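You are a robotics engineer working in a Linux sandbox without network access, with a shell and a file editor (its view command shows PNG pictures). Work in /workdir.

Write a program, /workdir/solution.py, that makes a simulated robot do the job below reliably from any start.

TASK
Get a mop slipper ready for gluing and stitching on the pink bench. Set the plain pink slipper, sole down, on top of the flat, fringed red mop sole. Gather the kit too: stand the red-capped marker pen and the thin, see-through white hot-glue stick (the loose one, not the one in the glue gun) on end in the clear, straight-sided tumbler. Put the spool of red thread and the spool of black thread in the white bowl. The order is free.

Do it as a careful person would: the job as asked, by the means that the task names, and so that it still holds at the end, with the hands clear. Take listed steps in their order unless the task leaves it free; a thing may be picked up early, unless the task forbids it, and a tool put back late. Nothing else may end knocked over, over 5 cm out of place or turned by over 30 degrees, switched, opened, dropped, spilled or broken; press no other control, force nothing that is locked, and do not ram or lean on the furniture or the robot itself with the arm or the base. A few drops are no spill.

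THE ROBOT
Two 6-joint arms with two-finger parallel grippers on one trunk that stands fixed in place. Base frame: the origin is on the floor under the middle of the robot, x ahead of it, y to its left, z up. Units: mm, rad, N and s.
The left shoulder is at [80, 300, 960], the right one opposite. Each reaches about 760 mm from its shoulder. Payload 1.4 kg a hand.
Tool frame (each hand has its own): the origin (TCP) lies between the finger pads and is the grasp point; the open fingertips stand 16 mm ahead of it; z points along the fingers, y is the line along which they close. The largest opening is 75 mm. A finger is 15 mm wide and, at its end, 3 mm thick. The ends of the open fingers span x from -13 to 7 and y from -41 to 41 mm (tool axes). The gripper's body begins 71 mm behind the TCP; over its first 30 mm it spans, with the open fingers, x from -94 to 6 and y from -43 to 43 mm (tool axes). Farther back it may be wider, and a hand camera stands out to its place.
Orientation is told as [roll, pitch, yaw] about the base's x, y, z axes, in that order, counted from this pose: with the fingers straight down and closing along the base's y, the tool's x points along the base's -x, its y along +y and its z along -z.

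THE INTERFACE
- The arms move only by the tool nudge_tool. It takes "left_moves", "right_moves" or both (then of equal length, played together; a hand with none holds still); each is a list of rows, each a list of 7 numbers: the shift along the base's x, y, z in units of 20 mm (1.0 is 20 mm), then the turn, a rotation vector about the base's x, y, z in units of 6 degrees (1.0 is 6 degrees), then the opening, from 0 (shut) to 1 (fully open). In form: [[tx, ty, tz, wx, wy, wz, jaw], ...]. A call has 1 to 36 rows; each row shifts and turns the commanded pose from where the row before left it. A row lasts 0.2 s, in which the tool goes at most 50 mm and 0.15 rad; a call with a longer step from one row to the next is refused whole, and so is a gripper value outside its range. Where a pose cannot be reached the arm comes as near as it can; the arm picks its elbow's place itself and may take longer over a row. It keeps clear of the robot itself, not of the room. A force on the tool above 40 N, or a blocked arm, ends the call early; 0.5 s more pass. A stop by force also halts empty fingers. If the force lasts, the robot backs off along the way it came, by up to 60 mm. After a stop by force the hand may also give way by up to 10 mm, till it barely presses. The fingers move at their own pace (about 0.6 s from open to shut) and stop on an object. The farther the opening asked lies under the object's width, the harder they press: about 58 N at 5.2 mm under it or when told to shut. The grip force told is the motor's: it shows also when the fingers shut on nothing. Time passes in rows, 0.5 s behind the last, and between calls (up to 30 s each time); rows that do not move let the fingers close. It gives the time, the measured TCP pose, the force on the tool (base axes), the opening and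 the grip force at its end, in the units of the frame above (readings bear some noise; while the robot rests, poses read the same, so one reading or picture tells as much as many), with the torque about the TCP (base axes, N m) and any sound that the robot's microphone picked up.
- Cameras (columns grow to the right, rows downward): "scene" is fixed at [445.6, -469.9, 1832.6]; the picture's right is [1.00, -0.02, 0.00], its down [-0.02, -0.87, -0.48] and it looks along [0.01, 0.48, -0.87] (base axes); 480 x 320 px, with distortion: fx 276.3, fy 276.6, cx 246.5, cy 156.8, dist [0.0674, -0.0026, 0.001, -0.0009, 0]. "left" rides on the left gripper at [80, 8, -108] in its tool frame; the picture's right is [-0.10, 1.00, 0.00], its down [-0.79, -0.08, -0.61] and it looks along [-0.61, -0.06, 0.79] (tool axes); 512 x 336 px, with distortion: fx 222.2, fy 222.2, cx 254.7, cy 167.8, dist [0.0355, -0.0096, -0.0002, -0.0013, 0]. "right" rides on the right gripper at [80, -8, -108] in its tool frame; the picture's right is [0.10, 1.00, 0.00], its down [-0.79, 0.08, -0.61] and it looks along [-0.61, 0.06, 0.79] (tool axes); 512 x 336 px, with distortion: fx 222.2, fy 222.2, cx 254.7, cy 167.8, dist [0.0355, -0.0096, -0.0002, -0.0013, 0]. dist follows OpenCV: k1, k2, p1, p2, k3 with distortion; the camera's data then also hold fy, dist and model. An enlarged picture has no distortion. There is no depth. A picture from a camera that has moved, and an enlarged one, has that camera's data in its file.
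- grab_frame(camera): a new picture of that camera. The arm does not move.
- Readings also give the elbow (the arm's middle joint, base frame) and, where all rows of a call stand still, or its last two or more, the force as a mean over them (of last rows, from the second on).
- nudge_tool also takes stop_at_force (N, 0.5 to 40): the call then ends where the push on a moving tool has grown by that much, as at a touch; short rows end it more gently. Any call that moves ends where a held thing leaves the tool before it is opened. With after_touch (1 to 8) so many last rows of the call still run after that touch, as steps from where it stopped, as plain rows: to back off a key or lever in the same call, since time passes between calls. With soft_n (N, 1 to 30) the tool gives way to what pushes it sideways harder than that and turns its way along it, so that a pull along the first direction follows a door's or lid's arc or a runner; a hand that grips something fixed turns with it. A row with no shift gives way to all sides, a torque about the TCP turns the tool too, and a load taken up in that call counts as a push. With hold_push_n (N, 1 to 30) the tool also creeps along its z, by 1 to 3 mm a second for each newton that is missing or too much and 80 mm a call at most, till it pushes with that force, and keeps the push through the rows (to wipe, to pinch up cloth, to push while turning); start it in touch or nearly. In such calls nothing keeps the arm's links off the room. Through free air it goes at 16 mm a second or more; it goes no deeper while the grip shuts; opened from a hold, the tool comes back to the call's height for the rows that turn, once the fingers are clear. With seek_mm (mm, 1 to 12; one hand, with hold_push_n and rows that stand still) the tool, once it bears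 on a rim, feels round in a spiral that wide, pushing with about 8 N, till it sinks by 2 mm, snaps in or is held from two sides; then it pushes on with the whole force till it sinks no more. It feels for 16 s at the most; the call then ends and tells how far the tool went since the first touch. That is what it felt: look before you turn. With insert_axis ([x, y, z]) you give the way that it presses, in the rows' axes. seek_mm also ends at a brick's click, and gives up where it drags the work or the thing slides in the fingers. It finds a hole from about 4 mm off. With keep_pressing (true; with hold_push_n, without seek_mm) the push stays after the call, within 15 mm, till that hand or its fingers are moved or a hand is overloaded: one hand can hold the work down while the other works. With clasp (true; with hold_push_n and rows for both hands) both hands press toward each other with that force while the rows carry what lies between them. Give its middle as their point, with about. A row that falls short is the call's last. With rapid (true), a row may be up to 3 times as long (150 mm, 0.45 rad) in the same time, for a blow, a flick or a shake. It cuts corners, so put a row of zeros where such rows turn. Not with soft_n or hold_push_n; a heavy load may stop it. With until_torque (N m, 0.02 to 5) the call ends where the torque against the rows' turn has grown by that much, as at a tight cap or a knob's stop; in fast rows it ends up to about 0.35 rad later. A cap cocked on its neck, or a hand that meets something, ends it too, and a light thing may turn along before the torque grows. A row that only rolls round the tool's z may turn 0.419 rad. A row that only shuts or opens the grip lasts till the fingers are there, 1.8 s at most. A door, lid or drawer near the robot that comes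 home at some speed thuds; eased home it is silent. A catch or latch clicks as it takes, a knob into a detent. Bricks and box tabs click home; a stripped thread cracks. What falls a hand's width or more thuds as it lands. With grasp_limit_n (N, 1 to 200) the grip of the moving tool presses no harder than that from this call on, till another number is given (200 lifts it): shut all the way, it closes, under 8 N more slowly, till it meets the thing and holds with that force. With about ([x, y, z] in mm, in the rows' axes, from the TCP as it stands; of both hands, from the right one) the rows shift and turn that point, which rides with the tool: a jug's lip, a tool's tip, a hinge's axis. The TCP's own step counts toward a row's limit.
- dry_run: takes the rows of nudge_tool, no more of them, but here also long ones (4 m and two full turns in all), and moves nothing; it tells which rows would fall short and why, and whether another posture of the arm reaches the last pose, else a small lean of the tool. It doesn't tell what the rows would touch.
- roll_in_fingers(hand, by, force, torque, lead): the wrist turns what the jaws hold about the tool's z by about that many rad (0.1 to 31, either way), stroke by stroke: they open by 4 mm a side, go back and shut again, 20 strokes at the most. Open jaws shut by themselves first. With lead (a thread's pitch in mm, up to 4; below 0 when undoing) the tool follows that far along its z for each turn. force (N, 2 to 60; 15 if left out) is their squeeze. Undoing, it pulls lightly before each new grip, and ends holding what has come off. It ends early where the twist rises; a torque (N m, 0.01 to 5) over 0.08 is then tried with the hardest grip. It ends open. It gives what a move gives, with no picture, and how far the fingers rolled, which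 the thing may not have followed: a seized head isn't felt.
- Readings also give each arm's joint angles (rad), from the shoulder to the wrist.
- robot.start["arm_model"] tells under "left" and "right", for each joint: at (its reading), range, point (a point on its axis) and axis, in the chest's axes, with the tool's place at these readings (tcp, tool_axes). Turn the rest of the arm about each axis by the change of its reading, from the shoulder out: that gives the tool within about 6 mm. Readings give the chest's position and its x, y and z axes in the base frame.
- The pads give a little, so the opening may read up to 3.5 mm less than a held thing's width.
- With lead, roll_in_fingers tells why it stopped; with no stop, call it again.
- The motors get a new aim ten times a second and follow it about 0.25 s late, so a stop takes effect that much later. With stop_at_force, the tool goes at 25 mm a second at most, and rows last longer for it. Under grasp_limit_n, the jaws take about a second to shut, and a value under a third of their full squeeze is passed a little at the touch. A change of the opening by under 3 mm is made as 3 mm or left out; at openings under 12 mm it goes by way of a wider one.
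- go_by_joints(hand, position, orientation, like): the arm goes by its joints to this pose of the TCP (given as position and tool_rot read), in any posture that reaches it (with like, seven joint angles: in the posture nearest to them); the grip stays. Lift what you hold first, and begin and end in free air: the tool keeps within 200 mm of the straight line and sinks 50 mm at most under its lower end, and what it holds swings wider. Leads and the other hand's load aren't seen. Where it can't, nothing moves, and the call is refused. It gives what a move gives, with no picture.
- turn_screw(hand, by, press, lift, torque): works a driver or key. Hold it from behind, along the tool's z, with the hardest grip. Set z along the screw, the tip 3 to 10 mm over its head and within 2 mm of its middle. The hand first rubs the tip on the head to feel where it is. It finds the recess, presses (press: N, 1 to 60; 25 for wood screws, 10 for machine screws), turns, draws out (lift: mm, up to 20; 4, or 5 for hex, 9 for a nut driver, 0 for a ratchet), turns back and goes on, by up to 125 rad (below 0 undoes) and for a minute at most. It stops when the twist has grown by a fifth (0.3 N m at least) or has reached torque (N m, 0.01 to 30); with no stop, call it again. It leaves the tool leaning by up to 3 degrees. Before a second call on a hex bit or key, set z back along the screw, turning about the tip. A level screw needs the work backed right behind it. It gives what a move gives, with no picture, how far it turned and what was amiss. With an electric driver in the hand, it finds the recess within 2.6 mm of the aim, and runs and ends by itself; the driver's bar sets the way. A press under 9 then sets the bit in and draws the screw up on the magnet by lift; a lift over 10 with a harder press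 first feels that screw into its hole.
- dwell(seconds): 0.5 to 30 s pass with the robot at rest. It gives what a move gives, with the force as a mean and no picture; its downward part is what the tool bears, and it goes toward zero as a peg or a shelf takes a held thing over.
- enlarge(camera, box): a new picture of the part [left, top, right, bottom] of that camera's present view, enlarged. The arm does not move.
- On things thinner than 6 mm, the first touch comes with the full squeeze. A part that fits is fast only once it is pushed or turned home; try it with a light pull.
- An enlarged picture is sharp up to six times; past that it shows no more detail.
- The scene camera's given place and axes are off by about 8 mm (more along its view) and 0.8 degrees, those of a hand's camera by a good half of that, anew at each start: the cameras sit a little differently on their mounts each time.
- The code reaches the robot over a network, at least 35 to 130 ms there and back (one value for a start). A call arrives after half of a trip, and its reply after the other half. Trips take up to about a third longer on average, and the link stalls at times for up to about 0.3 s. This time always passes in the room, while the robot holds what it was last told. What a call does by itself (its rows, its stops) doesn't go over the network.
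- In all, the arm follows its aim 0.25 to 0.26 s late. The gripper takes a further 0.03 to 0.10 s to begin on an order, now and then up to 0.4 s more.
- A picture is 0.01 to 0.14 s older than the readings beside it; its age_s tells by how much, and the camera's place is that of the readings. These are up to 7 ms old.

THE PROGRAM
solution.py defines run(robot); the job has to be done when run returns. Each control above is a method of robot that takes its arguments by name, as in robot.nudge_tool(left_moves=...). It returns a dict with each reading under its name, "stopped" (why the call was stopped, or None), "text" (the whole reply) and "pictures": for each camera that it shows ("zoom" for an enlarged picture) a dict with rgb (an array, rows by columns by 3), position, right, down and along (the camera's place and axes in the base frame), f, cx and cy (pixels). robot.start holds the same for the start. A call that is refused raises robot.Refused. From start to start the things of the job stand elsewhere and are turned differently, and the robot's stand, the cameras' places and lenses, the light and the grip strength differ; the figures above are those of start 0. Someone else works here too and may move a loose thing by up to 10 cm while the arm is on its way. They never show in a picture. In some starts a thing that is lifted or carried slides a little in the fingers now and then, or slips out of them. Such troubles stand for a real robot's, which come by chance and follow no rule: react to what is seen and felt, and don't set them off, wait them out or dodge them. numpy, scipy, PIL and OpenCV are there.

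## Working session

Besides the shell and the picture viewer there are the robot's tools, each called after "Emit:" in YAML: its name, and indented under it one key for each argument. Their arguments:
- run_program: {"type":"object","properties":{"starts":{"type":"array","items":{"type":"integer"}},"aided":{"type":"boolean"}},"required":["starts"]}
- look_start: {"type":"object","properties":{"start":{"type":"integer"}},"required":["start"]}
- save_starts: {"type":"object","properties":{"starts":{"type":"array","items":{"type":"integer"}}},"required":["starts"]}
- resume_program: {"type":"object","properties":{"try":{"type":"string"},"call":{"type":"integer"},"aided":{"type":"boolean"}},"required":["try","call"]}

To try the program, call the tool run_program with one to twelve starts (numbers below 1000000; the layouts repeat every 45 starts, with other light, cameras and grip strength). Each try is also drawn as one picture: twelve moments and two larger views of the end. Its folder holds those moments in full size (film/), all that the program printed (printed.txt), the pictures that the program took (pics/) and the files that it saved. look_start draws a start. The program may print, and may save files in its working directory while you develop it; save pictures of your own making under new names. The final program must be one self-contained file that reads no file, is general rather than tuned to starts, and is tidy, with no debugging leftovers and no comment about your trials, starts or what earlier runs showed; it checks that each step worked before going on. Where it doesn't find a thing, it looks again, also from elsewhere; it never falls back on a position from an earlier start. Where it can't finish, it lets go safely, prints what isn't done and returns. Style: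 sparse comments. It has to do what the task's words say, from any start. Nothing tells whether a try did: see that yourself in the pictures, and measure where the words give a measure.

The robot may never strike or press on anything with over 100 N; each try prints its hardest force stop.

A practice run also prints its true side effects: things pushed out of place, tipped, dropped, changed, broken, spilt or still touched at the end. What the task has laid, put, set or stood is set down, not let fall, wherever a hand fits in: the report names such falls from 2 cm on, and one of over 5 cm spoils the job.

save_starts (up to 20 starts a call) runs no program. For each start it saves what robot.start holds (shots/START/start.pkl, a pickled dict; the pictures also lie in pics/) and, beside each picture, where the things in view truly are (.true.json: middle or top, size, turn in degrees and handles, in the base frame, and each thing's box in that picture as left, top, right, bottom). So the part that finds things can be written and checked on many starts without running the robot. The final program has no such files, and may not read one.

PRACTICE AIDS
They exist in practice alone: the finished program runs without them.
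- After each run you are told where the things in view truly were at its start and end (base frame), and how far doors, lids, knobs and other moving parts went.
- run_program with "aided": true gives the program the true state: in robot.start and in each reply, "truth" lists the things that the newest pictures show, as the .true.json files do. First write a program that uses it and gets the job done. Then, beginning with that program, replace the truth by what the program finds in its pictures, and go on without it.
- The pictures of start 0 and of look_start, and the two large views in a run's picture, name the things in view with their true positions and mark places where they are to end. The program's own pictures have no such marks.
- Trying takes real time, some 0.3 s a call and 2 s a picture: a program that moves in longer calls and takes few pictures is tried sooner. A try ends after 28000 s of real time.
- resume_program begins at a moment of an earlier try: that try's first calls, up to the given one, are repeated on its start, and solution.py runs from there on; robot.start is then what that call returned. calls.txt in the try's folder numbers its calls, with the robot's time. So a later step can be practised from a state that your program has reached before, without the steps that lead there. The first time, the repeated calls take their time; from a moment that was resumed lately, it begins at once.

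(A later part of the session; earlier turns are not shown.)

```bash
cd /workdir && cat src/c_vision.py
```

```text
# ---------------------------------------------------------------- seeing

def gripper_parts(gap):
    """Corners and padding of the fingers, the body and the camera, in the tool's axes."""
    finger = np.array([(7, 0, 16), (-7, 0, 16), (7, 3, 16), (-7, 3, 16), (7, 0, -65), (7, 28, -65), (-66, 0, -65),
                       (-66, 12, -65)]) + gap / 2 * Y
    body = grid((-94, 7), (-48, 48), (-58, -90)).T
    return [(finger, 0), (finger * [1, -1, 1], 0), (body, 0), (grid((-43.,), (0,), (-100, -190)).T, 38),
            (np.array([(0., 0, -112), (80, 0, -108)]), 22)]


def camera_pose(picture):
    return pose(picture['position'], np.array([picture['right'], picture['down'], picture['along']]).T)


class View:
    """One picture, with the best knowledge of where it was taken from."""

    def __init__(self, picture, camera):
        self.camera, self.rgb = camera, np.float32(picture['rgb'])
        self.told = self.pose = camera_pose(picture)
        self.f = np.array([picture['f'], picture.get('fy', picture['f'])])
        self.centre = np.array([picture['cx'], picture['cy']])
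        self.dist = np.array(picture.get('dist', np.zeros(5)), float)
        self.size = np.array(self.rgb.shape[1::-1])
        self.plain = self.joints = None
        self.robot = np.zeros(self.rgb.shape[:2], np.uint8)
        self.slopes = {}

    def pixels(self, local):
        depth = local[..., 2:]
        xy = np.where(depth > 10, local[..., :2] / np.maximum(depth, 10), 9)
        if self.dist.any():
            k1, k2, p1, p2, _ = self.dist
            x, y = xy[..., 0], xy[..., 1]
            r2 = np.minimum(x * x + y * y, 2.5)
            xy = xy * (1 + k1 * r2 + k2 * r2 * r2 + 2 * p1 * y + 2 * p2 * x)[..., None] + r2[..., None] * [p2, p1]
        return xy * self.f + self.centre

    def project(self, points, T=None):
        T = self.pose if T is None else T
        return self.pixels((points - T[..., None, :3, 3]) @ T[..., :3, :3])

    def scale(self, point):
        return self.f[0] / max((point - self.pose[:3, 3]) @ self.pose[:3, 2], 50)

    def inside(self, uv):
        return ((uv > 3) & (uv < self.size - 4)).all(-1)

    @staticmethod
    def sample(image, uv):
        if not uv.size:
            return np.zeros(uv.shape[:-1] + image.shape[2:], image.dtype)
        maps = np.float32(uv).reshape(-1, uv.shape[-2], 2)
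        values = cv2.remap(image, maps, None, cv2.INTER_LINEAR, borderMode=cv2.BORDER_CONSTANT)
        return values.reshape(uv.shape[:-1] + image.shape[2:])

    def paint(self, image, points, padding, value):
        ahead = points[(points - self.pose[:3, 3]) @ self.pose[:3, 2] > 12]
        if len(ahead):
            hull = cv2.convexHull(np.int32(self.project(ahead).clip(-3000, 3000)))
            cv2.fillConvexPoly(image, hull, value)
            cv2.polylines(image, [hull], True, value, int(2 * padding * self.scale(ahead.mean(0))) + 3)

    def normals(self, points, tangents):
        uv = self.project(points)
        along = unit(self.project(points + .2 * tangents) - uv)
        return uv, along[:, ::-1] * [1, -1]

    def response(self, uv, normals, weights, blur):
        """The share of the expected colour step that is found across each edge point."""
        blur = round(max(blur, .8) * 2.5) / 2.5
        if blur not in self.slopes:
            smooth = cv2.GaussianBlur(self.rgb, (0, 0), blur) / self.plain
            gain = np.sqrt(2 * np.pi * (blur ** 2 + 1)) / 8
            self.slopes[blur] = [cv2.Sobel(smooth, -1, dx, 1 - dx, scale=gain) for dx in (1, 0)]
        return sum(np.einsum('...kc,kc->...k', self.sample(slope, uv), np.float32(weights * normals[:, [i]]))
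                   for i, slope in enumerate(self.slopes[blur]))

    def outline(self, shape, T, cover):
        """The edge points of a shape that this view should show, and how many it has in all."""
        points, tangents, weights = shape.edges(apply(inv(T), self.pose[:3, 3])[0])
        points, tangents = apply(T, points), tangents @ T[:3, :3].T
        uv, normals = self.normals(points, tangents)
        shown = self.inside(uv) & (self.sample(cover, uv) <= np.maximum(points[:, 2] - BENCH, 0))
        return points[shown], uv[shown], normals[shown], weights[shown], len(points)

    def support(self, shape, T, cover):
        """How well the picture bears out a pose, and the share of the outline that it shows."""
        points, uv, normals, weights, count = self.outline(shape, T, cover)
        if len(points) < 4:
            return 0.0, 0.0
        found = self.response(uv, normals, weights, 1.5 * shape.rough * self.scale(T[:3, 3]))
        return agreement(found).mean(), len(points) / count

    def match(self, shape, T, cover, window):
        """Nearest true edges: model points, pixels per mm of motion, offsets in pixels, and their spread."""
        points, uv, normals, weights, _ = self.outline(shape, T, cover)
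        if len(points) < 4:
            return np.zeros((0, 3)), np.zeros((0, 3)), np.zeros(0), np.zeros(0)
        rough = shape.rough * self.scale(T[:3, 3])
        window = window + rough
        offsets = np.linspace(-window, window, 21)
        found = self.response(uv + offsets[:, None, None] * normals, normals, weights, max(rough, window / 5))
        peak = (found[1:-1] >= found[:-2]) & (found[1:-1] > found[2:])
        best = 1 + np.argmax(peak * np.minimum(found, 1.2)[1:-1] * np.exp(-(offsets[1:-1, None] / window) ** 2), 0)
        a, b, c = (found[best + k, np.arange(len(uv))] for k in (-1, 0, 1))
        offset = offsets[best] + window / 20 * (a - c) / np.minimum(a - 2 * b + c, -1e-6)
        slope = np.stack([((self.project(points + axis) - uv) * normals).sum(1) for axis in np.eye(3)], 1)
        good = (b > .25) & (b >= a) & (b > c)
        return points[good], slope[good], offset[good], np.hypot(.5, rough) / np.minimum(b[good] / .6, 1)

    def guesses(self, shape, spots, cover, count=3):
        """The (x, y, yaw) among the spots at which the shape fits the picture best."""
        middle = spots + Z * shape.cloud[:, 2].mean()
        spots = spots[self.inside(self.project(middle))]
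        if shape.seed and len(spots):
            height, colour = shape.seed
            smooth = cv2.GaussianBlur(self.rgb, (0, 0), 1) / self.plain
            tint = np.concatenate([self.sample(smooth, part[:, None])[:, 0] for part in
                                   np.array_split(self.project(spots + height * Z), len(spots) // 30000 + 1)])
            spots = spots[(tint - PLAIN) @ contrast(colour, PLAIN) > .3]
        found = []
        blocks = (spots[:, :2] // (.25 * (self.pose[2, 3] - BENCH) + 30)) @ [1, 100]
        for block in np.unique(blocks):
            some = spots[blocks == block]
            middle = some.mean(0)
            moves = np.float32((some - middle) @ self.pose[:3, :3])[:, None]
            scores = np.zeros((len(shape.yaws), len(some)))
            for k, yaw in enumerate(shape.yaws):
                T = pose(middle, turn(Z, yaw))
                points, tangents, weights = shape.edges(apply(inv(T), self.pose[:3, 3])[0])
                if len(points) < 8:
                    continue
                points = apply(T, points)
                _, normals = self.normals(points, tangents @ T[:3, :3].T)
                uv = self.pixels(np.float32(apply(inv(self.pose), points)) + moves)
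                shown = self.inside(uv) & (self.sample(cover, uv) <= points[:, 2] - BENCH)
                votes = agreement(self.response(uv, normals, weights, .45 * shape.step * self.scale(middle)))
                scores[k] = (votes * shown).sum(1) / (.7 * shown.sum(1) + .3 * len(points))
            found.append(np.c_[scores.max(0), some[:, :2], shape.yaws[scores.argmax(0)]])
        found = np.vstack(found + [np.zeros((0, 4))])
        best = []
        while len(found) and len(best) < count:
            best.append(found[found[:, 0].argmax()])
            found = found[norm(found[:, 1:3] - best[-1][1:3], axis=1) > 4 * shape.step]
        return [b for b in best if b[0] > .25]


def agreement(response):
    return np.clip(response / .55, -1, 1) * np.clip(2.2 - .4 * np.abs(response), .3, 1)


def fingertip(bright, near):
    """The pixel at the top of the dark finger in a window round the expected one."""
    corner = np.int32(near) - 26
    window = cv2.resize(bright[corner[1]:corner[1] + 70, corner[0]:corner[0] + 52], None, fx=4, fy=4,
                        interpolation=cv2.INTER_CUBIC)
    level = np.percentile(window, [5, 60]) @ [.7, .3]
    for _ in range(2):
        dark = cv2.morphologyEx(np.uint8(window < level), cv2.MORPH_OPEN, np.ones((5, 5)))
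        count, labels, stats, _ = cv2.connectedComponentsWithStats(dark)
        if count < 2:
            return near + 100
        rows, columns = np.nonzero(labels == 1 + stats[1:, cv2.CC_STAT_AREA].argmax())
        top = rows.min()
        middle = int(columns[rows < top + 10].mean())
        behind = window[max(0, top - 14):max(1, top - 6), max(0, middle - 10):middle + 10]
        level = (np.median(behind) + np.median(window[rows, columns][rows < top + 50])) / 2
    return corner + (np.c_[columns, rows][rows < top + 12].mean(0) + .5) / 4 - .5


def robust_step(J, offset, spread, information, deviation, window):
    """One Gauss-Newton step against a Gaussian prior, with stray edges weighed down."""
    step = np.zeros(len(deviation))
    for width in (window, window / 2, window / 4):
        weight = 1 / (1 + ((offset - J @ step) / np.maximum(spread, width)) ** 2) / (2.5 * spread) ** 2
        H = information + J.T @ (J * weight[:, None])
        step = np.linalg.solve(H, J.T @ (weight * offset) - information @ deviation)
    return step, H


def twist_rows(points, slope, pivot):
    return np.c_[slope, np.cross(points - pivot, slope)]


class Thing:
    def __init__(self, name, slot):
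        self.name, self.slot, self.shape = name, slice(slot, slot + 3), SHAPES[name][0]
        self.known = False      # it lies on the bench and its place is in the map


class Map:
    """One Kalman filter over the places of the things and the errors of the cameras and arms."""
    SLOTS = {'scene': slice(0, 6), 'left': slice(6, 21), 'right': slice(21, 36)}
    # Per arm: six joint offsets, a shift of the whole arm, and the twist of its camera on the mount.
    ARM_MEAN = np.r_[rad([0, 0, 0, 2, 0, 0]), 8, 0, 0, np.zeros(6)]
    ARM_SPREAD = np.r_[rad([.8, .4, .4, 1.8, 2.3, 2.3]), 8, 5, 5, 4.5, 4.5, 4.5, rad([.4, .4, .4])]
    JITTER = {'scene': np.r_[.1, .1, .1, rad([.01] * 3)], 'hand': np.r_[1.2, 1.2, 1.2, rad([.3] * 3)]}
    UNKNOWN = np.array([15, 15, .3])

    def __init__(self, start):
        self.things = {name: Thing(name, 36 + 3 * k) for k, name in enumerate(SHAPES)}
        self.x = np.r_[np.zeros(6), self.ARM_MEAN, self.ARM_MEAN, np.zeros(3 * len(SHAPES))]
        self.P = np.diag(np.r_[9, 9, 13, rad([.7] * 3), self.ARM_SPREAD, self.ARM_SPREAD,
                               np.tile(self.UNKNOWN, len(SHAPES))] ** 2)
        self.mount = {h: inv(read_pose(start, h)) @ camera_pose(start['pictures'][h]) for h in SIDE}

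    def known(self, but=()):
        return [t for t in self.things.values() if t.known and t not in but]

    def place(self, thing, x=None):
        px, py, yaw = (self.x if x is None else x)[thing.slot]
        return pose((px, py, BENCH), turn(Z, yaw))

    def put(self, thing, shape, place, spread):
        thing.shape, thing.known = shape, True
        self.x[thing.slot] = place
        self.P[thing.slot, :] = self.P[:, thing.slot] = 0
        self.loosen(thing, spread)

    def loosen(self, thing, mm):
        self.P[thing.slot, thing.slot] += np.diag([mm, mm, mm / 60]) ** 2

    def tool(self, hand, q, x=None):
        """Where the fingers truly are when the joints read q."""
        error = (self.x if x is None else x)[self.SLOTS[hand]]
        return shifted(fk(hand, q + error[:6]), error[6:9])

    def joints(self, hand, T):
        error = self.x[self.SLOTS[hand]]
        q, spare = ik(hand, shifted(T, -error[6:9]))
        return q - error[:6], spare

    def eye(self, view, x):
        error = x[self.SLOTS[view.camera]]
        if view.camera == 'scene':
            return twisted(view.told, error)
        return self.tool(view.camera, view.joints, x) @ twisted(self.mount[view.camera], error[9:])

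    def eye_slopes(self, view, x):
        A, T = np.zeros((6, len(x))), self.eye(view, x)
        for k in range(len(x))[self.SLOTS[view.camera]]:
            A[:, k] = twist_between(T, self.eye(view, x + 1e-4 * (np.arange(len(x)) == k))) / 1e-4
        return A

    def cover(self, view, but, x=None):
        """Per pixel, the height of the tallest thing that may hide what lies there."""
        cover = np.zeros_like(view.robot)
        for thing in sorted(self.known([but]), key=lambda t: t.shape.cloud[:, 2].max()):
            cloud = thing.shape.cloud
            view.paint(cover, apply(self.place(thing, x), cloud), 1, int(cloud[:, 2].max()))
        return np.maximum(cover, view.robot)

    def rough_turns(self, view, covariance):
        """Twists of a poorly known camera that bring the outlines near their edges."""
        blank = np.zeros_like(view.robot)
        parts = [view.outline(t.shape, self.place(t), blank) for t in self.known()]
        points, _, normals, weights = (np.concatenate(p) for p in list(zip(*parts))[:4])
        if len(points) < 20:
            return [np.zeros(6)]
        rng = np.random.default_rng(0)

        def scores(twists, blur):
            uv = view.project(points, twisted(view.pose, twists))
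            return (agreement(view.response(uv, normals, weights, blur)) * (view.sample(view.robot, uv) == 0)).sum(1)

        twists = rng.multivariate_normal(np.zeros(6), 1.5 * covariance, 2500)
        twists = twists[np.argsort(-scores(twists, 4))[:24]]
        for share, blur in ((.25, 3), (.12, 2), (.06, 2)):
            tries = twists[:, None] + share * rng.multivariate_normal(np.zeros(6), covariance, (len(twists), 60))
            found = scores(tries.reshape(-1, 6), blur).reshape(len(twists), -1)
            twists = tries[np.arange(len(twists)), found.argmax(1)][np.argsort(-found.max(1))[:len(twists) // 2]]
        return twists

    def adjust(self, view, things, covariance, start, windows):
        n = len(self.x)
        information, deviation = np.linalg.inv(covariance), start
        A = np.c_[self.eye_slopes(view, self.x), np.eye(6)]
        H, covers = information, None
        for window in windows + (None,):
            x = self.x + deviation[:n]
            view.pose = twisted(self.eye(view, x), deviation[n:])
            covers = covers or {t: self.cover(view, t, x) for t in things}
            if window is None or not things:
                break
            rows = []
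            for thing in things:
                T = self.place(thing, x)
                points, slope, offset, spread = view.match(thing.shape, T, covers[thing], window)
                J = -twist_rows(points, slope, view.pose[:3, 3]) @ A
                J[:, thing.slot] = twist_rows(points, slope, T[:3, 3])[:, [0, 1, 5]] * [1, 1, len(thing.shape.yaws) > 1]
                rows.append((J, offset, spread))
            step, H = robust_step(*map(np.concatenate, zip(*rows)), information, deviation, window)
            deviation = deviation + step
        return deviation, H, {t: view.support(t.shape, self.place(t, x), covers[t]) for t in things}

    def fuse(self, view):
        """Takes a picture into the map. Gives each known thing's support and shown share."""
        n = len(self.x)
        for thing in self.known():
            self.loosen(thing, .3)
        covariance = np.zeros((n + 6, n + 6))
        covariance[:n, :n] = self.P
        covariance[n:, n:] = np.diag(self.JITTER['scene' if view.camera == 'scene' else 'hand'] ** 2)
        view.pose = self.eye(view, self.x)
        A = np.c_[self.eye_slopes(view, self.x), np.eye(6)]
        doubt = A @ covariance @ A.T
        starts = [np.zeros(n + 6)]
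        if view.camera != 'scene' and np.sqrt(np.trace(doubt[3:, 3:])) > rad(1.2) and self.known():
            starts = [covariance @ A.T @ np.linalg.solve(doubt, twist) for twist in self.rough_turns(view, doubt)]
        fits = [self.adjust(view, self.known(), covariance, start, (8, 5, 3, 2)) for start in starts]
        deviation, _, seen = max(fits, key=lambda fit: sum(s * share for s, share in fit[2].values()))
        good = [t for t, (support, share) in seen.items() if support > .5 and share > .2]
        deviation, H, better = self.adjust(view, good, covariance, deviation * bool(good), (3, 2, 2))
        self.x = self.x + deviation[:n]
        self.P = np.linalg.inv(H)[:n, :n]
        return {**seen, **better}

    def fuse_fingertips(self, views, gap):
        """Fixes a hand camera's place on its mount by where the open fingertips show."""
        view = views[0]
        slots = np.arange(len(self.x))[self.SLOTS[view.camera]][9:]
        tips = np.array([(5.3, side * (gap / 2 + 1.75), 14.5) for side in (-1, 1)])

        def expected(twist):
            return view.project(tips, twisted(self.mount[view.camera], twist)).ravel()

        bright = np.max([v.rgb.max(2) for v in views], 0)
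        now = expected(self.x[slots])
        miss = np.concatenate([fingertip(bright, uv) for uv in now.reshape(2, 2)]) - now
        H = np.zeros((4, len(self.x)))
        H[:, slots] = np.array([(expected(self.x[slots] + 1e-4 * e) - now) / 1e-4 for e in np.eye(6)]).T
        S = np.linalg.inv(H @ self.P @ H.T + .6 ** 2 * np.eye(4))
        if miss @ S @ miss < 25:
            gain = self.P @ H.T @ S
            self.x, self.P = self.x + gain @ miss, self.P - gain @ H @ self.P
        return miss @ S @ miss < 25

    def polish(self, shape, place, views, covers):
        """Refines a guess over several views. Gives the place, its support and how much of it showed."""
        information = np.diag(1 / self.UNKNOWN ** 2)
        place = np.array(place, float)
        for window in (1.5 * shape.step, shape.step, 2, 1.5, None):
            T = pose((*place[:2], BENCH), turn(Z, place[2]))
            if window is None:
                break
            matches = [v.match(shape, T, c, max(2, window * v.scale(T[:3, 3]))) for v, c in zip(views, covers)]
            points, slope, offset, spread = map(np.concatenate, zip(*matches))
            J = twist_rows(points, slope, T[:3, 3])[:, [0, 1, 5]] * [1, 1, len(shape.yaws) > 1]
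            place += robust_step(J, offset, spread, information, np.zeros(3), window)[0]
        support, share = np.array([v.support(shape, T, c) for v, c in zip(views, covers)]).T
        return place, support @ share / (share.sum() + .12), share.sum()

    def overlaps(self, thing, shape, place):
        cloud = apply(pose((*place[:2], BENCH), turn(Z, place[2])), shape.cloud[::3])
        for other in self.known([thing]):
            if {thing.name, other.name} == {'slipper', 'mop sole'}:
                continue
            low = other.shape.cloud[other.shape.cloud[:, 2] < cloud[:, 2].max() - BENCH + 8]
            hull = cv2.convexHull(np.float32(apply(self.place(other), low)[:, :2]))
            if np.mean([cv2.pointPolygonTest(hull, tuple(p), True) > 2 for p in cloud[:, :2]]) > .25:
                return True
        return False

    def search(self, thing, views, near=None, within=140):
        """The best (support, shape, place) for a thing, over the whole bench or near a point."""
        covers = [self.cover(view, thing) for view in views]
        best = (0.0, None, None)
        for shape in SHAPES[thing.name]:
            spots = grid(np.arange(420, 860, shape.step), np.arange(-570, 640, shape.step), (BENCH,)).T
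            if near is not None:
                spots = spots[norm(spots[:, :2] - near[:2], axis=1) < within]
            guesses = [g for view, cover in zip(views, covers) for g in view.guesses(shape, spots, cover)]
            guesses = [g for g in sorted(guesses, key=lambda g: -g[0]) if not self.overlaps(thing, shape, g[1:])]
            guesses = [g[1:] for g in guesses[:4]]
            if isinstance(shape, Convex):
                guesses += [g + np.pi * Z for g in guesses[:1]]
            for guess in guesses:
                place, support, _ = self.polish(shape, guess, views, covers)
                if support > best[0]:
                    best = (support, shape, place)
        return best
```

```bash
cd /workdir && cat src/d_arm.py
```

```text
# ---------------------------------------------------------------- moving

class Setback(Exception):
    """A step did not go as planned."""


class Arm:
    """Moves the fingers to true poses, allowing for the joints' friction and play."""
    FRICTION = rad([.19, .52, .42, .36, .3, .28])
    PLAY = rad([.14, .05, .05, .05, .05, .05])
    WIDEST = 75.0

    def __init__(self, robot, hand, world):
        self.robot, self.hand, self.world = robot, hand, world
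        self.reading = self.aim = self.q = ik(hand, read_pose(robot.start, hand))[0]
        self.gap = robot.start[hand + '_finger_gap']
        self.jaw = self.WIDEST
        self.held = self.grip = None    # the thing in the fingers, and its pose in the tool's axes

    @property
    def tool(self):
        return self.world.tool(self.hand, self.q)

    def send(self, rows, **options):
        for part in np.array_split(rows, -(-len(rows) // 36)):
            moves = np.c_[part, np.full(len(part), self.jaw / self.WIDEST)].tolist()
            reply = self.robot.nudge_tool(**{self.hand + '_moves': moves}, **options)
            self.reading = ik(self.hand, read_pose(reply, self.hand))[0]
            self.q = np.clip(self.q, self.reading - self.PLAY, self.reading + self.PLAY)
            self.gap = reply[self.hand + '_finger_gap']
            if reply['stopped']:
                self.aim = self.reading
                raise Setback(reply['stopped'])

    def follow(self, path, touching=False):
        """Plays a list of joint vectors, one a row."""
        lead, last, aims = self.aim - self.reading, self.q, [self.aim]
        full = self.FRICTION + self.PLAY
        lead = lead + self.reading - self.q
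        for q in path:
            lead = np.clip(lead + 4 * (q - last), np.minimum(lead, -full), np.maximum(lead, full))
            aims.append(q + lead)
            last = q
        poses = fk(self.hand, np.array(aims))
        steps = np.array([twist_between(a, b) for a, b in zip(poses, poses[1:])] + [np.zeros(6)])
        splits = np.ceil(np.maximum(norm(steps[:, :3], axis=1) / 48, norm(steps[:, 3:], axis=1) / .145) + 1e-9)
        self.aim = aims[-1]
        self.send(np.repeat(steps / splits[:, None], splits.astype(int), 0) / np.repeat([20, rad(6)], 3))
        if not touching:
            self.aim = np.clip(self.aim, self.reading - 1.8 * self.FRICTION, self.reading + 1.8 * self.FRICTION)

    @staticmethod
    def timing(A, B, pace):
        twist = twist_between(A, B)
        rows = int(1.5 * max(norm(twist[:3]), 330 * norm(twist[3:])) / pace) + 1
        t = np.arange(1, rows + 1)[:, None] / rows
        return t * t * (3 - 2 * t), twist

    def line(self, A, B, pace):
        share, twist = self.timing(A, B, pace)
        return self.world.joints(self.hand, twisted(A, share * twist))[0]

    def swing(self, A, B, pace):
        a, b = self.world.joints(self.hand, np.array([A, B]))[0]
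        return a + self.timing(A, B, pace)[0] * (b - a)

    def go(self, T, pace=14, within=None, touching=False):
        """Goes straight to a pose; with `within`, corrects until the fingers are that near."""
        self.follow(self.line(self.tool, T, pace), touching)
        for _ in range(4 if within else 0):
            if norm(self.tool[:3, 3] - T[:3, 3]) < within:
                break
            self.follow(self.line(self.tool, T, pace), touching)

    def set_jaw(self, gap, **options):
        self.jaw = min(gap, self.WIDEST)
        self.send(np.zeros((2, 6)), **options)


# ---------------------------------------------------------------- planning

Move = namedtuple('Move', 'cost pose entry gap')


def gripper_distance(points, gap):
    x, y, z = points[..., 0], np.abs(points[..., 1]), points[..., 2]
    back, out = 16 - z, y - gap / 2
    finger = np.maximum.reduce([-back, back - 88, x - 7, .83 * (-7 - .66 * back - x), -out, .95 * (out - 3 - .31 * back)])
    body = np.maximum.reduce([x - 8, -94 - x, y - 48, z + 58, -101 - z])
    wrist = np.sqrt((x + 43) ** 2 + y * y + (z - np.clip(z, -260, -100)) ** 2) - 38
    off_rod = np.maximum(y - 6, 0) ** 2 + (z + 110) ** 2
    rod = np.sqrt((x - np.clip(x, 0, 80)) ** 2 + off_rod) - 7
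    camera = np.sqrt((x - 80) ** 2 + off_rod) - 20
    return np.minimum.reduce([finger, body, wrist, rod, camera])


def gripper_floor(poses, gap):
    """Height above the bench of the gripper's lowest point, the fingertips apart."""
    return np.min([apply(poses, points[points[:, 2] < 0])[..., 2].min(-1) - padding
                   for points, padding in gripper_parts(gap)], 0) - BENCH


def clearance(poses, gap, obstacles):
    clear = gripper_floor(poses, gap) + 3
    if len(poses) and len(obstacles):
        middle = poses[:, :3, 3].mean(0)
        near = np.float32(obstacles[norm(obstacles - middle, axis=1) < 230 + np.ptp(poses[:, :3, 3], axis=0).max()])
        for k in range(0, len(poses) if len(near) else 0, 100):
            local = apply(np.float32(inv(poses[k:k + 100])), near)
            clear[k:k + 100] = np.minimum(clear[k:k + 100], gripper_distance(local, gap).min(1))
    return clear


def shortfall(value, wanted, scale, least):
    """A cost that grows as a margin falls under what is wanted, and is infinite under the least."""
    return np.where(value < least, np.inf, (np.maximum(wanted - value, 0) / scale) ** 2)


def aligned(a, b):
    """The shortest turns that take the unit vector a to the unit vectors b."""
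    axis = np.cross(a, b)
    return turn(unit(axis + 1e-9 * X), np.arctan2(norm(axis, axis=-1), b @ a))


def about(poses, point, R):
    return pose(point + (R @ (poses[..., :3, 3] - point)[..., None])[..., 0], R @ poses[..., :3, :3])


class Planner:
    def __init__(self, world):
        self.world = world
        self.stowed = {}    # clouds of the things that are already put away
        self.least = 3.0

    def obstacles(self, but=()):
        clouds = [apply(self.world.place(t), t.shape.cloud) for t in self.world.known(but)]
        return np.vstack(clouds + list(self.stowed.values()) + [np.zeros((0, 3))])

    def bearing(self, hand, point):
        return np.arctan2(*(point - base(hand))[1::-1])

    def strain(self, hand, poses):
        q, spare = self.world.joints(hand, poses)
        return shortfall(spare, 14, 9, .3) + shortfall(joint_margin(q), .15, .1, .015)

    def raised(self, hand, T, height):
        """The pose above T, leant outward as far as the arm needs to get there."""
        T = shifted(T, height * Z)
        lean = rad(np.arange(0, 70, 2))
        poses = about(T, T[:3, 3], turn(turn(Z, self.bearing(hand, T[:3, 3])) @ -Y, lean))
        return poses[np.argmin(np.minimum(self.strain(hand, poses), 1e3) + 25 * lean)]

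    def ranked(self, hand, poses, cost, gaps, obstacles, count, way=Z, lifts=(0, 22, 50)):
        """The cheapest poses that can be reached, and left along `way`, with the gripper clear."""
        cost = cost + self.strain(hand, poses)
        way = np.broadcast_to(way, (len(poses), 3))
        order = np.argsort(cost)[:np.isfinite(cost).sum()]
        moves = []
        for k in np.array_split(order, len(order) // 150 + 1):
            if not len(k) or (len(moves) >= count and moves[count - 1][0] < cost[k[0]]):
                break
            for n, gap in enumerate(gaps):
                clear = np.min([clearance(shifted(poses[k], lift * way[k]), gap, obstacles) for lift in lifts], 0)
                total = cost[k] + 1.2 * n + shortfall(clear, 12, 3.5, self.least)
                moves += [(c, i, gap) for c, i in zip(total, k) if np.isfinite(c)]
            moves.sort()
        return [Move(c, poses[i], way[i], gap) for c, i, gap in moves[:count]]

    def grasps(self, arm, thing, count, end=0.0):
        """Ways to take a thing, `end` mm along from its middle."""
        shape, place = thing.shape, self.world.place(thing)
        others = self.obstacles([thing])
        if isinstance(shape, Lathe) and not shape.lying:
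            swing, pitch, roll, height, depth = grid(rad(np.arange(-120, 121, 12)), rad(np.arange(-12, 70, 4)),
                                                     rad([0, -18, 18]), (28, 36), (6, 13))
            R = pointing(self.bearing(arm.hand, place[:3, 3]) + swing, pitch, roll)
            poses = pose(place[:3, 3] + height[:, None] * Z - depth[:, None] * R[:, :, 2], R)
            cost = .5 * swing ** 2 + (pitch - .35) ** 2 + 35 * roll ** 2 + .3 * (height > 30) + 2.5 * (depth > 10)
            gaps = (62, 46)
        else:
            if isinstance(shape, Convex):
                middle, tips, tilts, gaps = shape.rest + 40, shape.rest + 34, (0, -5, 5), (75,)
                end = -14
            else:
                middle, tips = shape.radius, max(0, .45 * (shape.radius - 4))
                tilts = np.array([0, -.5, .5, -1, 1]) * min(1.7 * shape.radius, 14)
                gaps = 2 * shape.radius + np.array([28, 15])
            flip, pitch, tilt = grid((0, np.pi), rad(np.arange(-36, 62, 4)), rad(tilts))
            R = turn(X, tilt) @ pointing(flip, pitch)
            anchor = np.c_[7 * np.clip(pitch / rad(30), -1, 1), 0 * pitch, 16 + 0 * pitch]
            height = tips + 7 * np.abs(np.sin(pitch)) - anchor[:, 0] * np.sin(pitch) + 8 * np.abs(tilt)
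            point = np.c_[end + 0 * pitch, (middle - height) * np.tan(tilt), height]
            poses = place @ pose(point - (R @ anchor[..., None])[..., 0], R)
            cost = 1.5 * pitch ** 2 + 1.5 * (tilt / np.max(rad(tilts))) ** 2
        turned = norm(Rotation.from_matrix(poses[:, :3, :3] @ arm.tool[:3, :3].T).as_rotvec(), axis=1)
        close = norm(arm.tool[:3, 3] - place[:3, 3]) < 190
        cost = cost + close * np.minimum(6 * turned, 1.2)
        if isinstance(shape, Convex):
            own = apply(place, shape.cloud)
            cost = cost + shortfall(self.body_clearance(poses, own), 12, 3.5, self.least)
        return self.ranked(arm.hand, poses, cost, gaps, others, count)

    @staticmethod
    def body_clearance(poses, cloud):
        return gripper_distance(apply(inv(poses), cloud), 400).min(1)

    def into_tumbler(self, hand, thing, grip):
        shape, tumbler = thing.shape, self.world.things['tumbler']
        centre, (floor, rim) = self.world.place(tumbler)[:3, 3], tumbler.shape.profile[1:]
        axis = grip[:3, 0]
        middle = apply(grip, shape.radius * Z)[0]
        axis = axis * np.sign(axis @ middle)
        foot = middle + shape.half * axis
        bearing = self.bearing(hand, centre)
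        lean, toward, spin = np.c_[grid((0,), (0,), rad(np.arange(0, 360, 12))),
                                   grid(rad([7, 14, 20]), rad(np.arange(0, 360, 45)), rad(np.arange(0, 360, 12)))]
        up = turn(Z, bearing + toward) @ turn(Y, lean) @ Z
        R = aligned(Z, up) @ turn(Z, spin) @ aligned(axis, -Z)
        poses, costs, ways = [], [], []
        # The two pens keep to opposite sides, so that the second does not land on the first.
        side = turn(Z, bearing) @ Y * (1 if thing.name == 'marker' else -1)
        for offset, drop in product((11, 5, 0), (1, 7, 13, 18, 28)):
            run = (rim[1] - floor[1] - drop) * up[:, :2] / up[:, 2:]
            low = offset * side[:2] - run / 2
            room = np.minimum(floor[0] - norm(low, axis=1), rim[0] - 2 - norm(low + run, axis=1)) - shape.radius
            point = centre + np.c_[low, floor[1] + drop + shape.radius * np.sin(lean)]
            poses.append(pose(point - R @ foot, R))
            costs.append(shortfall(room, 9, 3.5, 2) + 8 * lean ** 2 + (drop / 11) ** 3 + (11 - offset) / 9)
            ways.append(up)
        poses, costs, ways = map(np.concatenate, (poses, costs, ways))
        costs = costs + self.strain(hand, shifted(poses, (rim[1] + 10) * ways))
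        return self.ranked(hand, poses, costs, (2 * shape.radius + 13,), self.obstacles([thing]), 1, ways, (0, 30))

    def into_bowl(self, hand, thing, grip):
        bowl = self.world.things['bowl']
        centre = self.world.place(bowl)[:3, 3]
        bearing = self.bearing(hand, centre)
        swing, pitch, toward, out = grid(rad(np.arange(-90, 91, 18)), rad(np.arange(0, 68, 4)),
                                         rad(np.arange(0, 360, 45)), (15, 20, 28, 38))
        R = pointing(bearing + swing, pitch)
        cloud = apply(grip, thing.shape.cloud[::2])
        body = (cloud - cloud.mean(0)) @ np.swapaxes(R, 1, 2)
        spot = out[:, None] * (turn(Z, bearing + toward) @ X)
        body = body + spot[:, None]
        radius, height = bowl.shape.profile.T
        spot[:, 2] = 2 + (np.interp(norm(body[..., :2], axis=2), radius, height) - body[..., 2]).max(1)
        poses = pose(centre + spot - R @ cloud.mean(0), R)
        upright = np.abs((R @ grip[:3, :3] @ thing.shape.frame[:3, 2])[:, 2])
        tilt = np.arccos(np.minimum(upright, 1))
        cost = .3 * swing ** 2 + np.minimum(30 * tilt ** 2, 2) + tilt + ((out - 15) / 9) ** 2
        for other in self.stowed.values():
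            apart = norm((centre + spot)[:, None, :2] - other[:, :2], axis=2).min(1) - thing.shape.radius
            cost = cost + shortfall(apart, 5, 2.5, -99)
        if not self.stowed:
            cost = cost + .5 * (1 - np.cos(toward))
        return self.ranked(hand, poses, cost, (2 * thing.shape.radius + 10,), self.obstacles([thing]), 1)

    def onto_mop(self, hand, thing, grip):
        mop = self.world.things['mop sole']
        place = self.world.place(mop)
        flip, skew, tilt, pull = grid((0, np.pi), rad([0, -4, 4, -9, 9, -16, 16, -25, 25]), rad(np.arange(0, 15, 2)),
                                      (0, 6, 13, 22))
        facing = turn(Z, self.bearing(hand, place[:3, 3]))
        R = turn(facing @ -Y, tilt) @ place[:3, :3] @ turn(Z, flip + skew)
        sole = slab(SLIPPER_OUTLINE, (thing.shape.rest,))
        lowest = (R @ sole.T)[:, 2].min(1)
        point = place[:3, 3] - pull[:, None] * (facing @ X) + (MOP_TOP + 1 - lowest)[:, None] * Z
        cost = 4 * (flip > 0) + (skew / rad(5)) ** 2 + (tilt / rad(4)) ** 2 + (pull / 7) ** 2
        return self.ranked(hand, pose(point, R) @ inv(grip), cost, (75,), self.obstacles([thing]), 1)

    def setting(self, hand, thing, grip):
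        """The best way to set a held thing in its place, or None."""
        way = {'bowl': self.into_bowl, 'tumbler': self.into_tumbler, 'mop sole': self.onto_mop}[GOALS[thing.name]]
        return next(iter(way(hand, thing, grip)), None)

    def taking(self, arm, thing):
        """The grasp that is best for both taking a thing and setting it in its place, or None."""
        ends = [0.0]
        if GOALS[thing.name] == 'tumbler':
            ends = np.array([-1, 1]) * (thing.shape.half - 1.6 * thing.shape.radius - 1)
        best = None
        for grasp in sorted((g for end in ends for g in self.grasps(arm, thing, 14, end)), key=lambda g: g.cost):
            if best and grasp.cost >= best.cost:
                break
            setting = self.setting(arm.hand, thing, inv(grasp.pose) @ self.world.place(thing))
            if setting and (not best or grasp.cost + setting.cost < best.cost):
                best = grasp._replace(cost=grasp.cost + setting.cost)
        return best

    def route(self, arm, goal):
        """Joint path to a pose: up, across above everything, and down."""
        obstacles = self.obstacles()
        best = None
        for height in np.arange(0, 220, 20):
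            level = min(arm.tool[2, 3], goal[2, 3]) + height
            A, B = (self.raised(arm.hand, T, level - T[2, 3]) if level > T[2, 3] + 5 else T for T in (arm.tool, goal))
            across = arm.swing(A, B, 36)
            poses = self.world.tool(arm.hand, arm.swing(A, B, 20))
            clear = clearance(poses, arm.gap, obstacles)
            if arm.held:
                load = apply(poses @ arm.grip, arm.held.shape.cloud[::2])
                clear = np.minimum(clear, load[..., 2].min(1) - BENCH)
                if len(obstacles):
                    clear = np.minimum(clear, cKDTree(obstacles).query(load, distance_upper_bound=40)[0].min(1) - 4)
            away = np.minimum(*(norm(poses[:, :3, 3] - T[:3, 3], axis=1) for T in (arm.tool, goal)))
            margin = (clear - np.minimum(6 + .3 * away, 20 if arm.held else 28)).min()
            if best is None or margin > best[0]:
                best = (margin, np.vstack([arm.line(arm.tool, A, 22), across, arm.line(B, goal, 22)]))
            if margin > 0:
                break
        return best[1]
```

```bash
cd /workdir && cat src/e_job.py dev/tail.py dev/mk.py dev/u.py
```

```text
# ---------------------------------------------------------------- the job

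class Job:
    # Vantage points of the right hand (x, y, z, pitch, roll); the left hand's are mirrored.
    VANTAGES = [(400, -250, 995, 14, 0), (480, -170, 990, 27, 30), (490, -360, 990, 27, -35)]
    FURTHER = [(480, -60, 990, 30, -20), (560, -250, 1000, 40, 60), (480, -450, 990, 30, 10), (330, -250, 990, 5, 0)]

    def __init__(self, robot):
        self.robot = robot
        self.world = Map(robot.start)
        self.planner = Planner(self.world)
        self.arms = {hand: Arm(robot, hand, self.world) for hand in SIDE}
        self.plain = {}

    # ---- looking

    def view(self, camera, reply):
        view = View(next(iter(reply['pictures'].values())), camera)
        if camera in SIDE:
            view.joints = self.arms[camera].q
        view.pose = self.world.eye(view, self.world.x)
        for arm in self.arms.values():
            parts = gripper_parts(arm.gap)
            if arm.held:
                parts.insert(0, (apply(arm.grip, arm.held.shape.cloud), 3))
            if camera == arm.hand:
                for points, _ in parts[:-2]:
                    view.paint(view.robot, apply(arm.tool, points), 3, 255)
            elif camera == 'scene':
                for points, padding in parts:
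                    view.paint(view.robot, apply(arm.tool, points), padding + 4, 255)
                joints = skeleton(arm.hand, arm.q)
                for link in (joints[:2], joints[1:]):
                    view.paint(view.robot, link, 55, 255)
        if camera not in self.plain:
            uv = view.project(grid(np.arange(520, 850, 15), np.arange(-450, 500, 15), (BENCH,)).T)
            uv = uv[view.inside(uv)]
            self.plain[camera] = np.median(view.sample(view.rgb, uv[view.sample(view.robot, uv) == 0]), 0)
        view.plain = self.plain[camera]
        return view

    def snap(self, camera):
        return self.view(camera, self.robot.grab_frame(camera=camera))

    def zoom(self, point, width):
        """The scene camera's enlarged view of the bench round a point."""
        wide = View(self.robot.start['pictures']['scene'], 'scene')
        wide.pose = self.world.eye(wide, self.world.x)
        point = np.r_[point[:2], BENCH + 35]
        half = max(40, width / 2 * wide.scale(point)) * np.array([1, 2 / 3])
        middle = np.clip(wide.project(point[None])[0], half, wide.size - half)
        return self.view('scene', self.robot.enlarge(camera='scene', box=np.r_[middle - half, middle + half].tolist()))

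    def overview(self):
        return [self.zoom(np.array(p), 640) for p in product((540, 740), (-380, -120, 140, 410))]

    def locate(self, thing, views, near=None, within=140):
        support, shape, place = self.world.search(thing, views, near, within)
        if support > .55:
            self.world.put(thing, shape, place, 8)
        return support > .55

    def review(self, views, target=None):
        """Takes pictures into the map, and follows up the things that are not where they were."""
        seen = [self.world.fuse(view) for view in views]
        for thing in self.world.known():
            support, share = np.array([s.get(thing, (0, 0)) for s in seen]).T
            support, share = support @ share / max(share.sum(), 1e-6), share.sum()
            if share < .35 or support > (.93 if thing is target else .5):
                continue
            here = self.world.x[thing.slot].copy()
            better, shape, place = self.world.search(thing, views, here, 140 if support < .7 else 25)
            if better > max(.55, support + .03):
                self.world.put(thing, shape, place, 6)
                for view in views:
                    self.world.fuse(view)
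            elif support < .3 and share > .6:
                thing.known = False

    def vantage(self, arm, x, y, z, pitch, roll):
        point = np.array([x, -y * SIDE[arm.hand], z], float)
        T = pose(point, pointing(self.planner.bearing(arm.hand, point), rad(pitch), -rad(roll) * SIDE[arm.hand]))
        self.travel(arm, T)
        return self.snap(arm.hand)

    def survey(self):
        for arm in self.arms.values():
            arm.go(shifted(arm.tool, [-60, 0, 80]), 30)
            self.park(arm)
        self.snap('scene')
        views = self.overview()
        for thing in self.world.things.values():
            self.locate(thing, views)
        for view in views:
            self.world.fuse(view)
        for arm in self.arms.values():
            views = [self.vantage(arm, *v) for v in self.VANTAGES]
            self.world.fuse_fingertips(views, arm.gap)
            self.review(views)
            for thing in self.world.things.values():
                if not thing.known:
                    self.locate(thing, views)
            self.park(arm)

    def find(self, thing):
        """Looks for a thing with the arms out of the way, and then from each hand."""
        for arm in self.arms.values():
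            self.park(arm)
        views = self.overview()
        self.review(views)
        if self.locate(thing, views):
            return
        for arm in sorted(self.arms.values(), key=lambda a: -SIDE[a.hand] * self.world.x[thing.slot][1]):
            for vantage in [] if arm.held else self.VANTAGES + self.FURTHER:
                view = self.vantage(arm, *vantage)
                self.world.fuse(view)
                if self.locate(thing, [view]):
                    break
            self.park(arm)
            if thing.known:
                return
        raise Setback(f'the {thing.name} is not to be seen')

    # ---- handling

    def travel(self, arm, T):
        arm.follow(self.planner.route(arm, T))

    def park(self, arm):
        T = pose((235, 300 * SIDE[arm.hand], 975), pointing(0, 0))
        if norm(arm.tool[:3, 3] - T[:3, 3]) > 40:
            self.travel(arm, T)

    def approach(self, arm, target, plan, height):
        """Hovers over the planned pose until a fresh look at the target agrees with the plan."""
        looked = False
        for _ in range(5):
            move = plan()
            if move is None:
                raise Setback(f'no way to reach the {target.name}')
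            hover = self.planner.raised(arm.hand, shifted(move.pose, height * (move.entry - Z)), height)
            twist = twist_between(arm.tool, hover)
            if looked and norm(twist[:3]) < 30 and norm(twist[3:]) < .25:
                return move, hover
            if not arm.held and arm.jaw != move.gap:
                arm.set_jaw(move.gap)
            self.travel(arm, hover)
            self.review([self.snap(arm.hand), self.zoom(self.world.x[target.slot], 480)], target)
            if not target.known:
                raise Setback(f'the {target.name} has gone')
            looked = True
        raise Setback(f'the {target.name} does not keep its place')

    def take(self, arm, thing):
        move, hover = self.approach(arm, thing, lambda: self.planner.taking(arm, thing), 70)
        arm.jaw = move.gap
        arm.go(hover, 20)
        above = thing.shape.cloud[:, 2].max() + BENCH + 6 - apply(move.pose, 16 * Z)[0, 2]
        arm.go(self.planner.raised(arm.hand, move.pose, above), within=1.2)
        if thing.name == 'glue stick':
            arm.go(shifted(move.pose, -4 * Z), 6, touching=True)
        else:
            arm.go(move.pose, 7, within=2, touching=True)
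        arm.set_jaw(0, grasp_limit_n=30)
        self.world.loosen(thing, 8)
        grip = inv(arm.tool) @ self.world.place(thing)
        grip[1, 3] = (inv(move.pose) @ self.world.place(thing))[1, 3]
        if arm.gap < 2.5:
            raise Setback(f'the fingers missed the {thing.name}')
        arm.held, arm.grip, thing.known = thing, grip, False
        arm.go(self.planner.raised(arm.hand, arm.tool, 45), 10)

    def set_down(self, arm, thing):
        goal = self.world.things[GOALS[thing.name]]
        height = {'bowl': 66, 'tumbler': 115, 'mop sole': 45}[goal.name]
        move, hover = self.approach(arm, goal, lambda: self.planner.setting(arm.hand, thing, arm.grip), height)
        arm.go(hover, within=2)
        arm.go(shifted(move.pose, 12 * move.entry), 12, within=1.5)
        arm.go(move.pose, 5, touching=True)
        place = arm.tool @ arm.grip
        arm.set_jaw(move.gap)
        arm.held = None
        if goal.name == 'bowl':
            self.planner.stowed[thing.name] = apply(place, thing.shape.cloud)
        if goal.name == 'tumbler':
            top = thing.shape.half * 2 + 12
            self.planner.stowed[thing.name] = rings([(30, 100), (45, top), (0, top)]) + self.world.place(goal)[:3, 3]
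        if goal.name == 'mop sole':
            self.world.put(thing, SHAPES['slipper'][1], (*place[:2, 3], np.arctan2(place[1, 0], place[0, 0])), 8)
        arm.go(self.planner.raised(arm.hand, arm.tool, 65), 12)

    def recover(self, arm):
        arm.set_jaw(arm.gap + 14)
        arm.held = None
        arm.go(self.planner.raised(arm.hand, arm.tool, 50), 12)

    def deliver(self, thing):
        arm = self.arms['left' if thing.name == 'slipper' else 'right']
        for _ in range(3):
            try:
                for needed in (self.world.things[GOALS[thing.name]], thing):
                    if not needed.known:
                        self.find(needed)
                self.take(arm, thing)
                self.set_down(arm, thing)
                return True
            except Setback:
                self.recover(arm)
        return False


def run(robot):
    job = Job(robot)
    job.survey()
    for name in GOALS:
        if not job.deliver(job.world.things[name]):
            print('Not done:', name)
        if name in ('slipper', 'marker'):
            job.park(job.arms['left' if name == 'slipper' else 'right'])


# ===== development logging =====
import pickle as _pk, time as _tm, traceback as _tb
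np.set_printoptions(precision=1, suppress=True, linewidth=220)
_NOTES = []
_LOG = []
def _note(*a):
    _NOTES.append('%3d ' % len(_LOG) + ' '.join(str(x) for x in a))
class _Proxy:
    def __init__(s, r): s._r = r; s.start = r.start; s.Refused = r.Refused; _LOG.append(('start', None, r.start))
    def __getattr__(s, n):
        def f(**k):
            rep = getattr(s._r, n)(**k); _LOG.append((n, k, rep))
            if rep.get('stopped'): _note('STOPPED', rep['stopped'])
            return rep
        return f
def _short(x):
    if isinstance(x, Thing): return x.name
    if isinstance(x, Arm): return x.hand
    if isinstance(x, Move): return 'Move(c%.1f p%s pitch%.0f gap%.0f)' % (x.cost, x.pose[:3, 3], np.degrees(np.arccos(-x.pose[2, 2].clip(-1, 1))), x.gap)
    if isinstance(x, np.ndarray) and x.shape == (4, 4): return str(x[:3, 3])
    if isinstance(x, (list, tuple)): return '[' + ','.join(_short(y) for y in x) + ']'
    if isinstance(x, dict): return ' '.join('%s:%s' % (_short(k)[:5], _short(v)) for k, v in x.items() if not (isinstance(v, tuple) and v[1] == 0))
    if isinstance(x, (float, np.floating)): return '%.2f' % x
    if isinstance(x, View): return x.camera
    if isinstance(x, Shape): return 'lying' if x.lying else 'rest' if x.rest else 'S'
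    if callable(x): return 'f'
    return str(x)
def _wrap(cls, name, show_args=True, extra=None):
    if not hasattr(cls, name): return
    f = getattr(cls, name)
    def g(self, *a, **k):
        try: r = f(self, *a, **k)
        except Setback as e:
            if not getattr(e, 'told', 0): _note('SETBACK in', name, e); e.told = 1
            raise
        if extra != 'quiet': _note(name, _short([x for x in a if not isinstance(x, list)]) if show_args else '', '->', _short(r) if r is not None else '', extra(self, a, k, r) if extra else '')
        return r
    setattr(cls, name, g)
_VIEWS = []
def _fz(w, a, k, r):
    v = a[0]
    _VIEWS.append((len(_LOG), v.camera, np.uint8(v.rgb), v.pose.copy(), v.f, v.centre, v.dist, v.plain, v.robot, {t.name: (SHAPES[t.name].index(t.shape), w.x[t.slot].copy()) for t in w.known()}))
    return ''
def _force(s): return next(r for n, k, r in _LOG[::-1] if 'left_position' in r)[s.hand + '_ft_force']
_wrap(Map, 'fuse', extra=_fz); _wrap(Map, 'search'); _wrap(Map, 'fuse_fingertips', extra=lambda w, a, k, r: w.x[w.SLOTS[a[0][0].camera]][9:12])
_wrap(Arm, 'go', extra=lambda s, a, k, r: 'err %s F %s gap %s n=%s' % (s.tool[:3, 3] - a[0][:3, 3], _force(s), s.gap, k.get('within')))
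_wrap(Arm, 'set_jaw', extra=lambda s, a, k, r: 'gap %s at %s' % (s.gap, s.tool[:3, 3]))
_wrap(Planner, 'taking')
for _n in ('approach', 'take', 'set_down', 'deliver', 'recover', 'find', 'is_done', 'shift', 'check_grip'): _wrap(Job, _n)
_wrap(Job, 'travel', extra=lambda s, a, k, r: 'err %s gap %s' % (a[0].tool[:3, 3] - a[1][:3, 3], a[0].gap))
_wrap(Job, 'survey', extra=lambda s, a, k, r: '\n'.join([''] + ['    %s %s %s' % (h, np.degrees(s.world.x[Map.SLOTS[h]][:6]), s.world.x[Map.SLOTS[h]][6:12]) for h in SIDE] + ['    ' + ' '.join('%s %s' % (t.name[:5], s.world.x[t.slot] * [1, 1, 57.3]) for t in s.world.known())]))
_run = run
def run(robot):
    t0 = _tm.process_time()
    try: _run(_Proxy(robot))
    except Exception:
        _note(_tb.format_exc()); raise
    finally:
        _note('cpu %.0f' % (_tm.process_time() - t0))
        open('notes.txt', 'w').write('\n'.join(_NOTES) + '\n'); _pk.dump(_LOG, open('log.pkl', 'wb'))
        _pk.dump([v[:2] + (None,) + v[3:8] + (None, v[9]) for v in _VIEWS], open('views.pkl', 'wb'))
import glob,sys
src=''.join(open(f).read() for f in sorted(glob.glob('/workdir/src/[a-y]_*.py')))
open('/workdir/dev/sol.py','w').write(src.rstrip()+'\n')
if len(sys.argv)>1:
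    tail=''.join(open(f).read() for f in sys.argv[1:] if f!='final')
    open('/workdir/solution.py','w').write(src.rstrip()+'\n'+tail)
import sys,pickle,time,os
sys.path.insert(0,'/workdir/dev')
from sol import *
from tile import tile
np.set_printoptions(precision=2,suppress=True,linewidth=200)
def load(r): return pickle.load(open(f'/workdir/runs/{r}/log.pkl','rb'))
def pic(rep): return list(rep['pictures'].values())[0]
NAMES={'white bowl':'bowl','right-foot plain slipper':'slipper','marker pen':'marker','mop sole':'mop sole','tumbler':'tumbler','glue stick':'glue stick'}
def truths(T):
    o={}
    for t in T:
        n=NAMES.get(t['name'])
        if t['name']=='thread spool': n='spool1' if 'spool0' in o else 'spool0'
        if n: o[n]=np.r_[t['centre'][:2],rad(t['yaw'])]
    return o
def show(view,items,k=2):
    im=cv2.resize(np.uint8(view.rgb[:,:,::-1]),None,fx=k,fy=k,interpolation=cv2.INTER_CUBIC)
    for shape,T,cover in items:
        pts,uv,n,w,_=view.outline(shape,T,view.robot if cover is None else cover)
        if len(uv)<1: continue
        r=view.response(uv,n,w,1.5*shape.rough*view.scale(T[:3,3]))
        for u,a in zip(uv,r): cv2.circle(im,tuple(np.int32(((u+.5)*k-.5)*8)),9,(0,255,0) if a>.4 else (255,0,0),-1,cv2.LINE_AA,3)
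    return im
def benchcol(view):
    G=grid(np.arange(520,850,15),np.arange(-450,500,15),(BENCH,)).T
    uv=view.project(G);uv=uv[view.inside(uv)];uv=uv[view.sample(view.robot,uv)==0]
    return np.float32(np.median(view.sample(view.rgb,uv),0))
def P(p): return pose((p[0],p[1],BENCH),turn(Z,p[2]))
```

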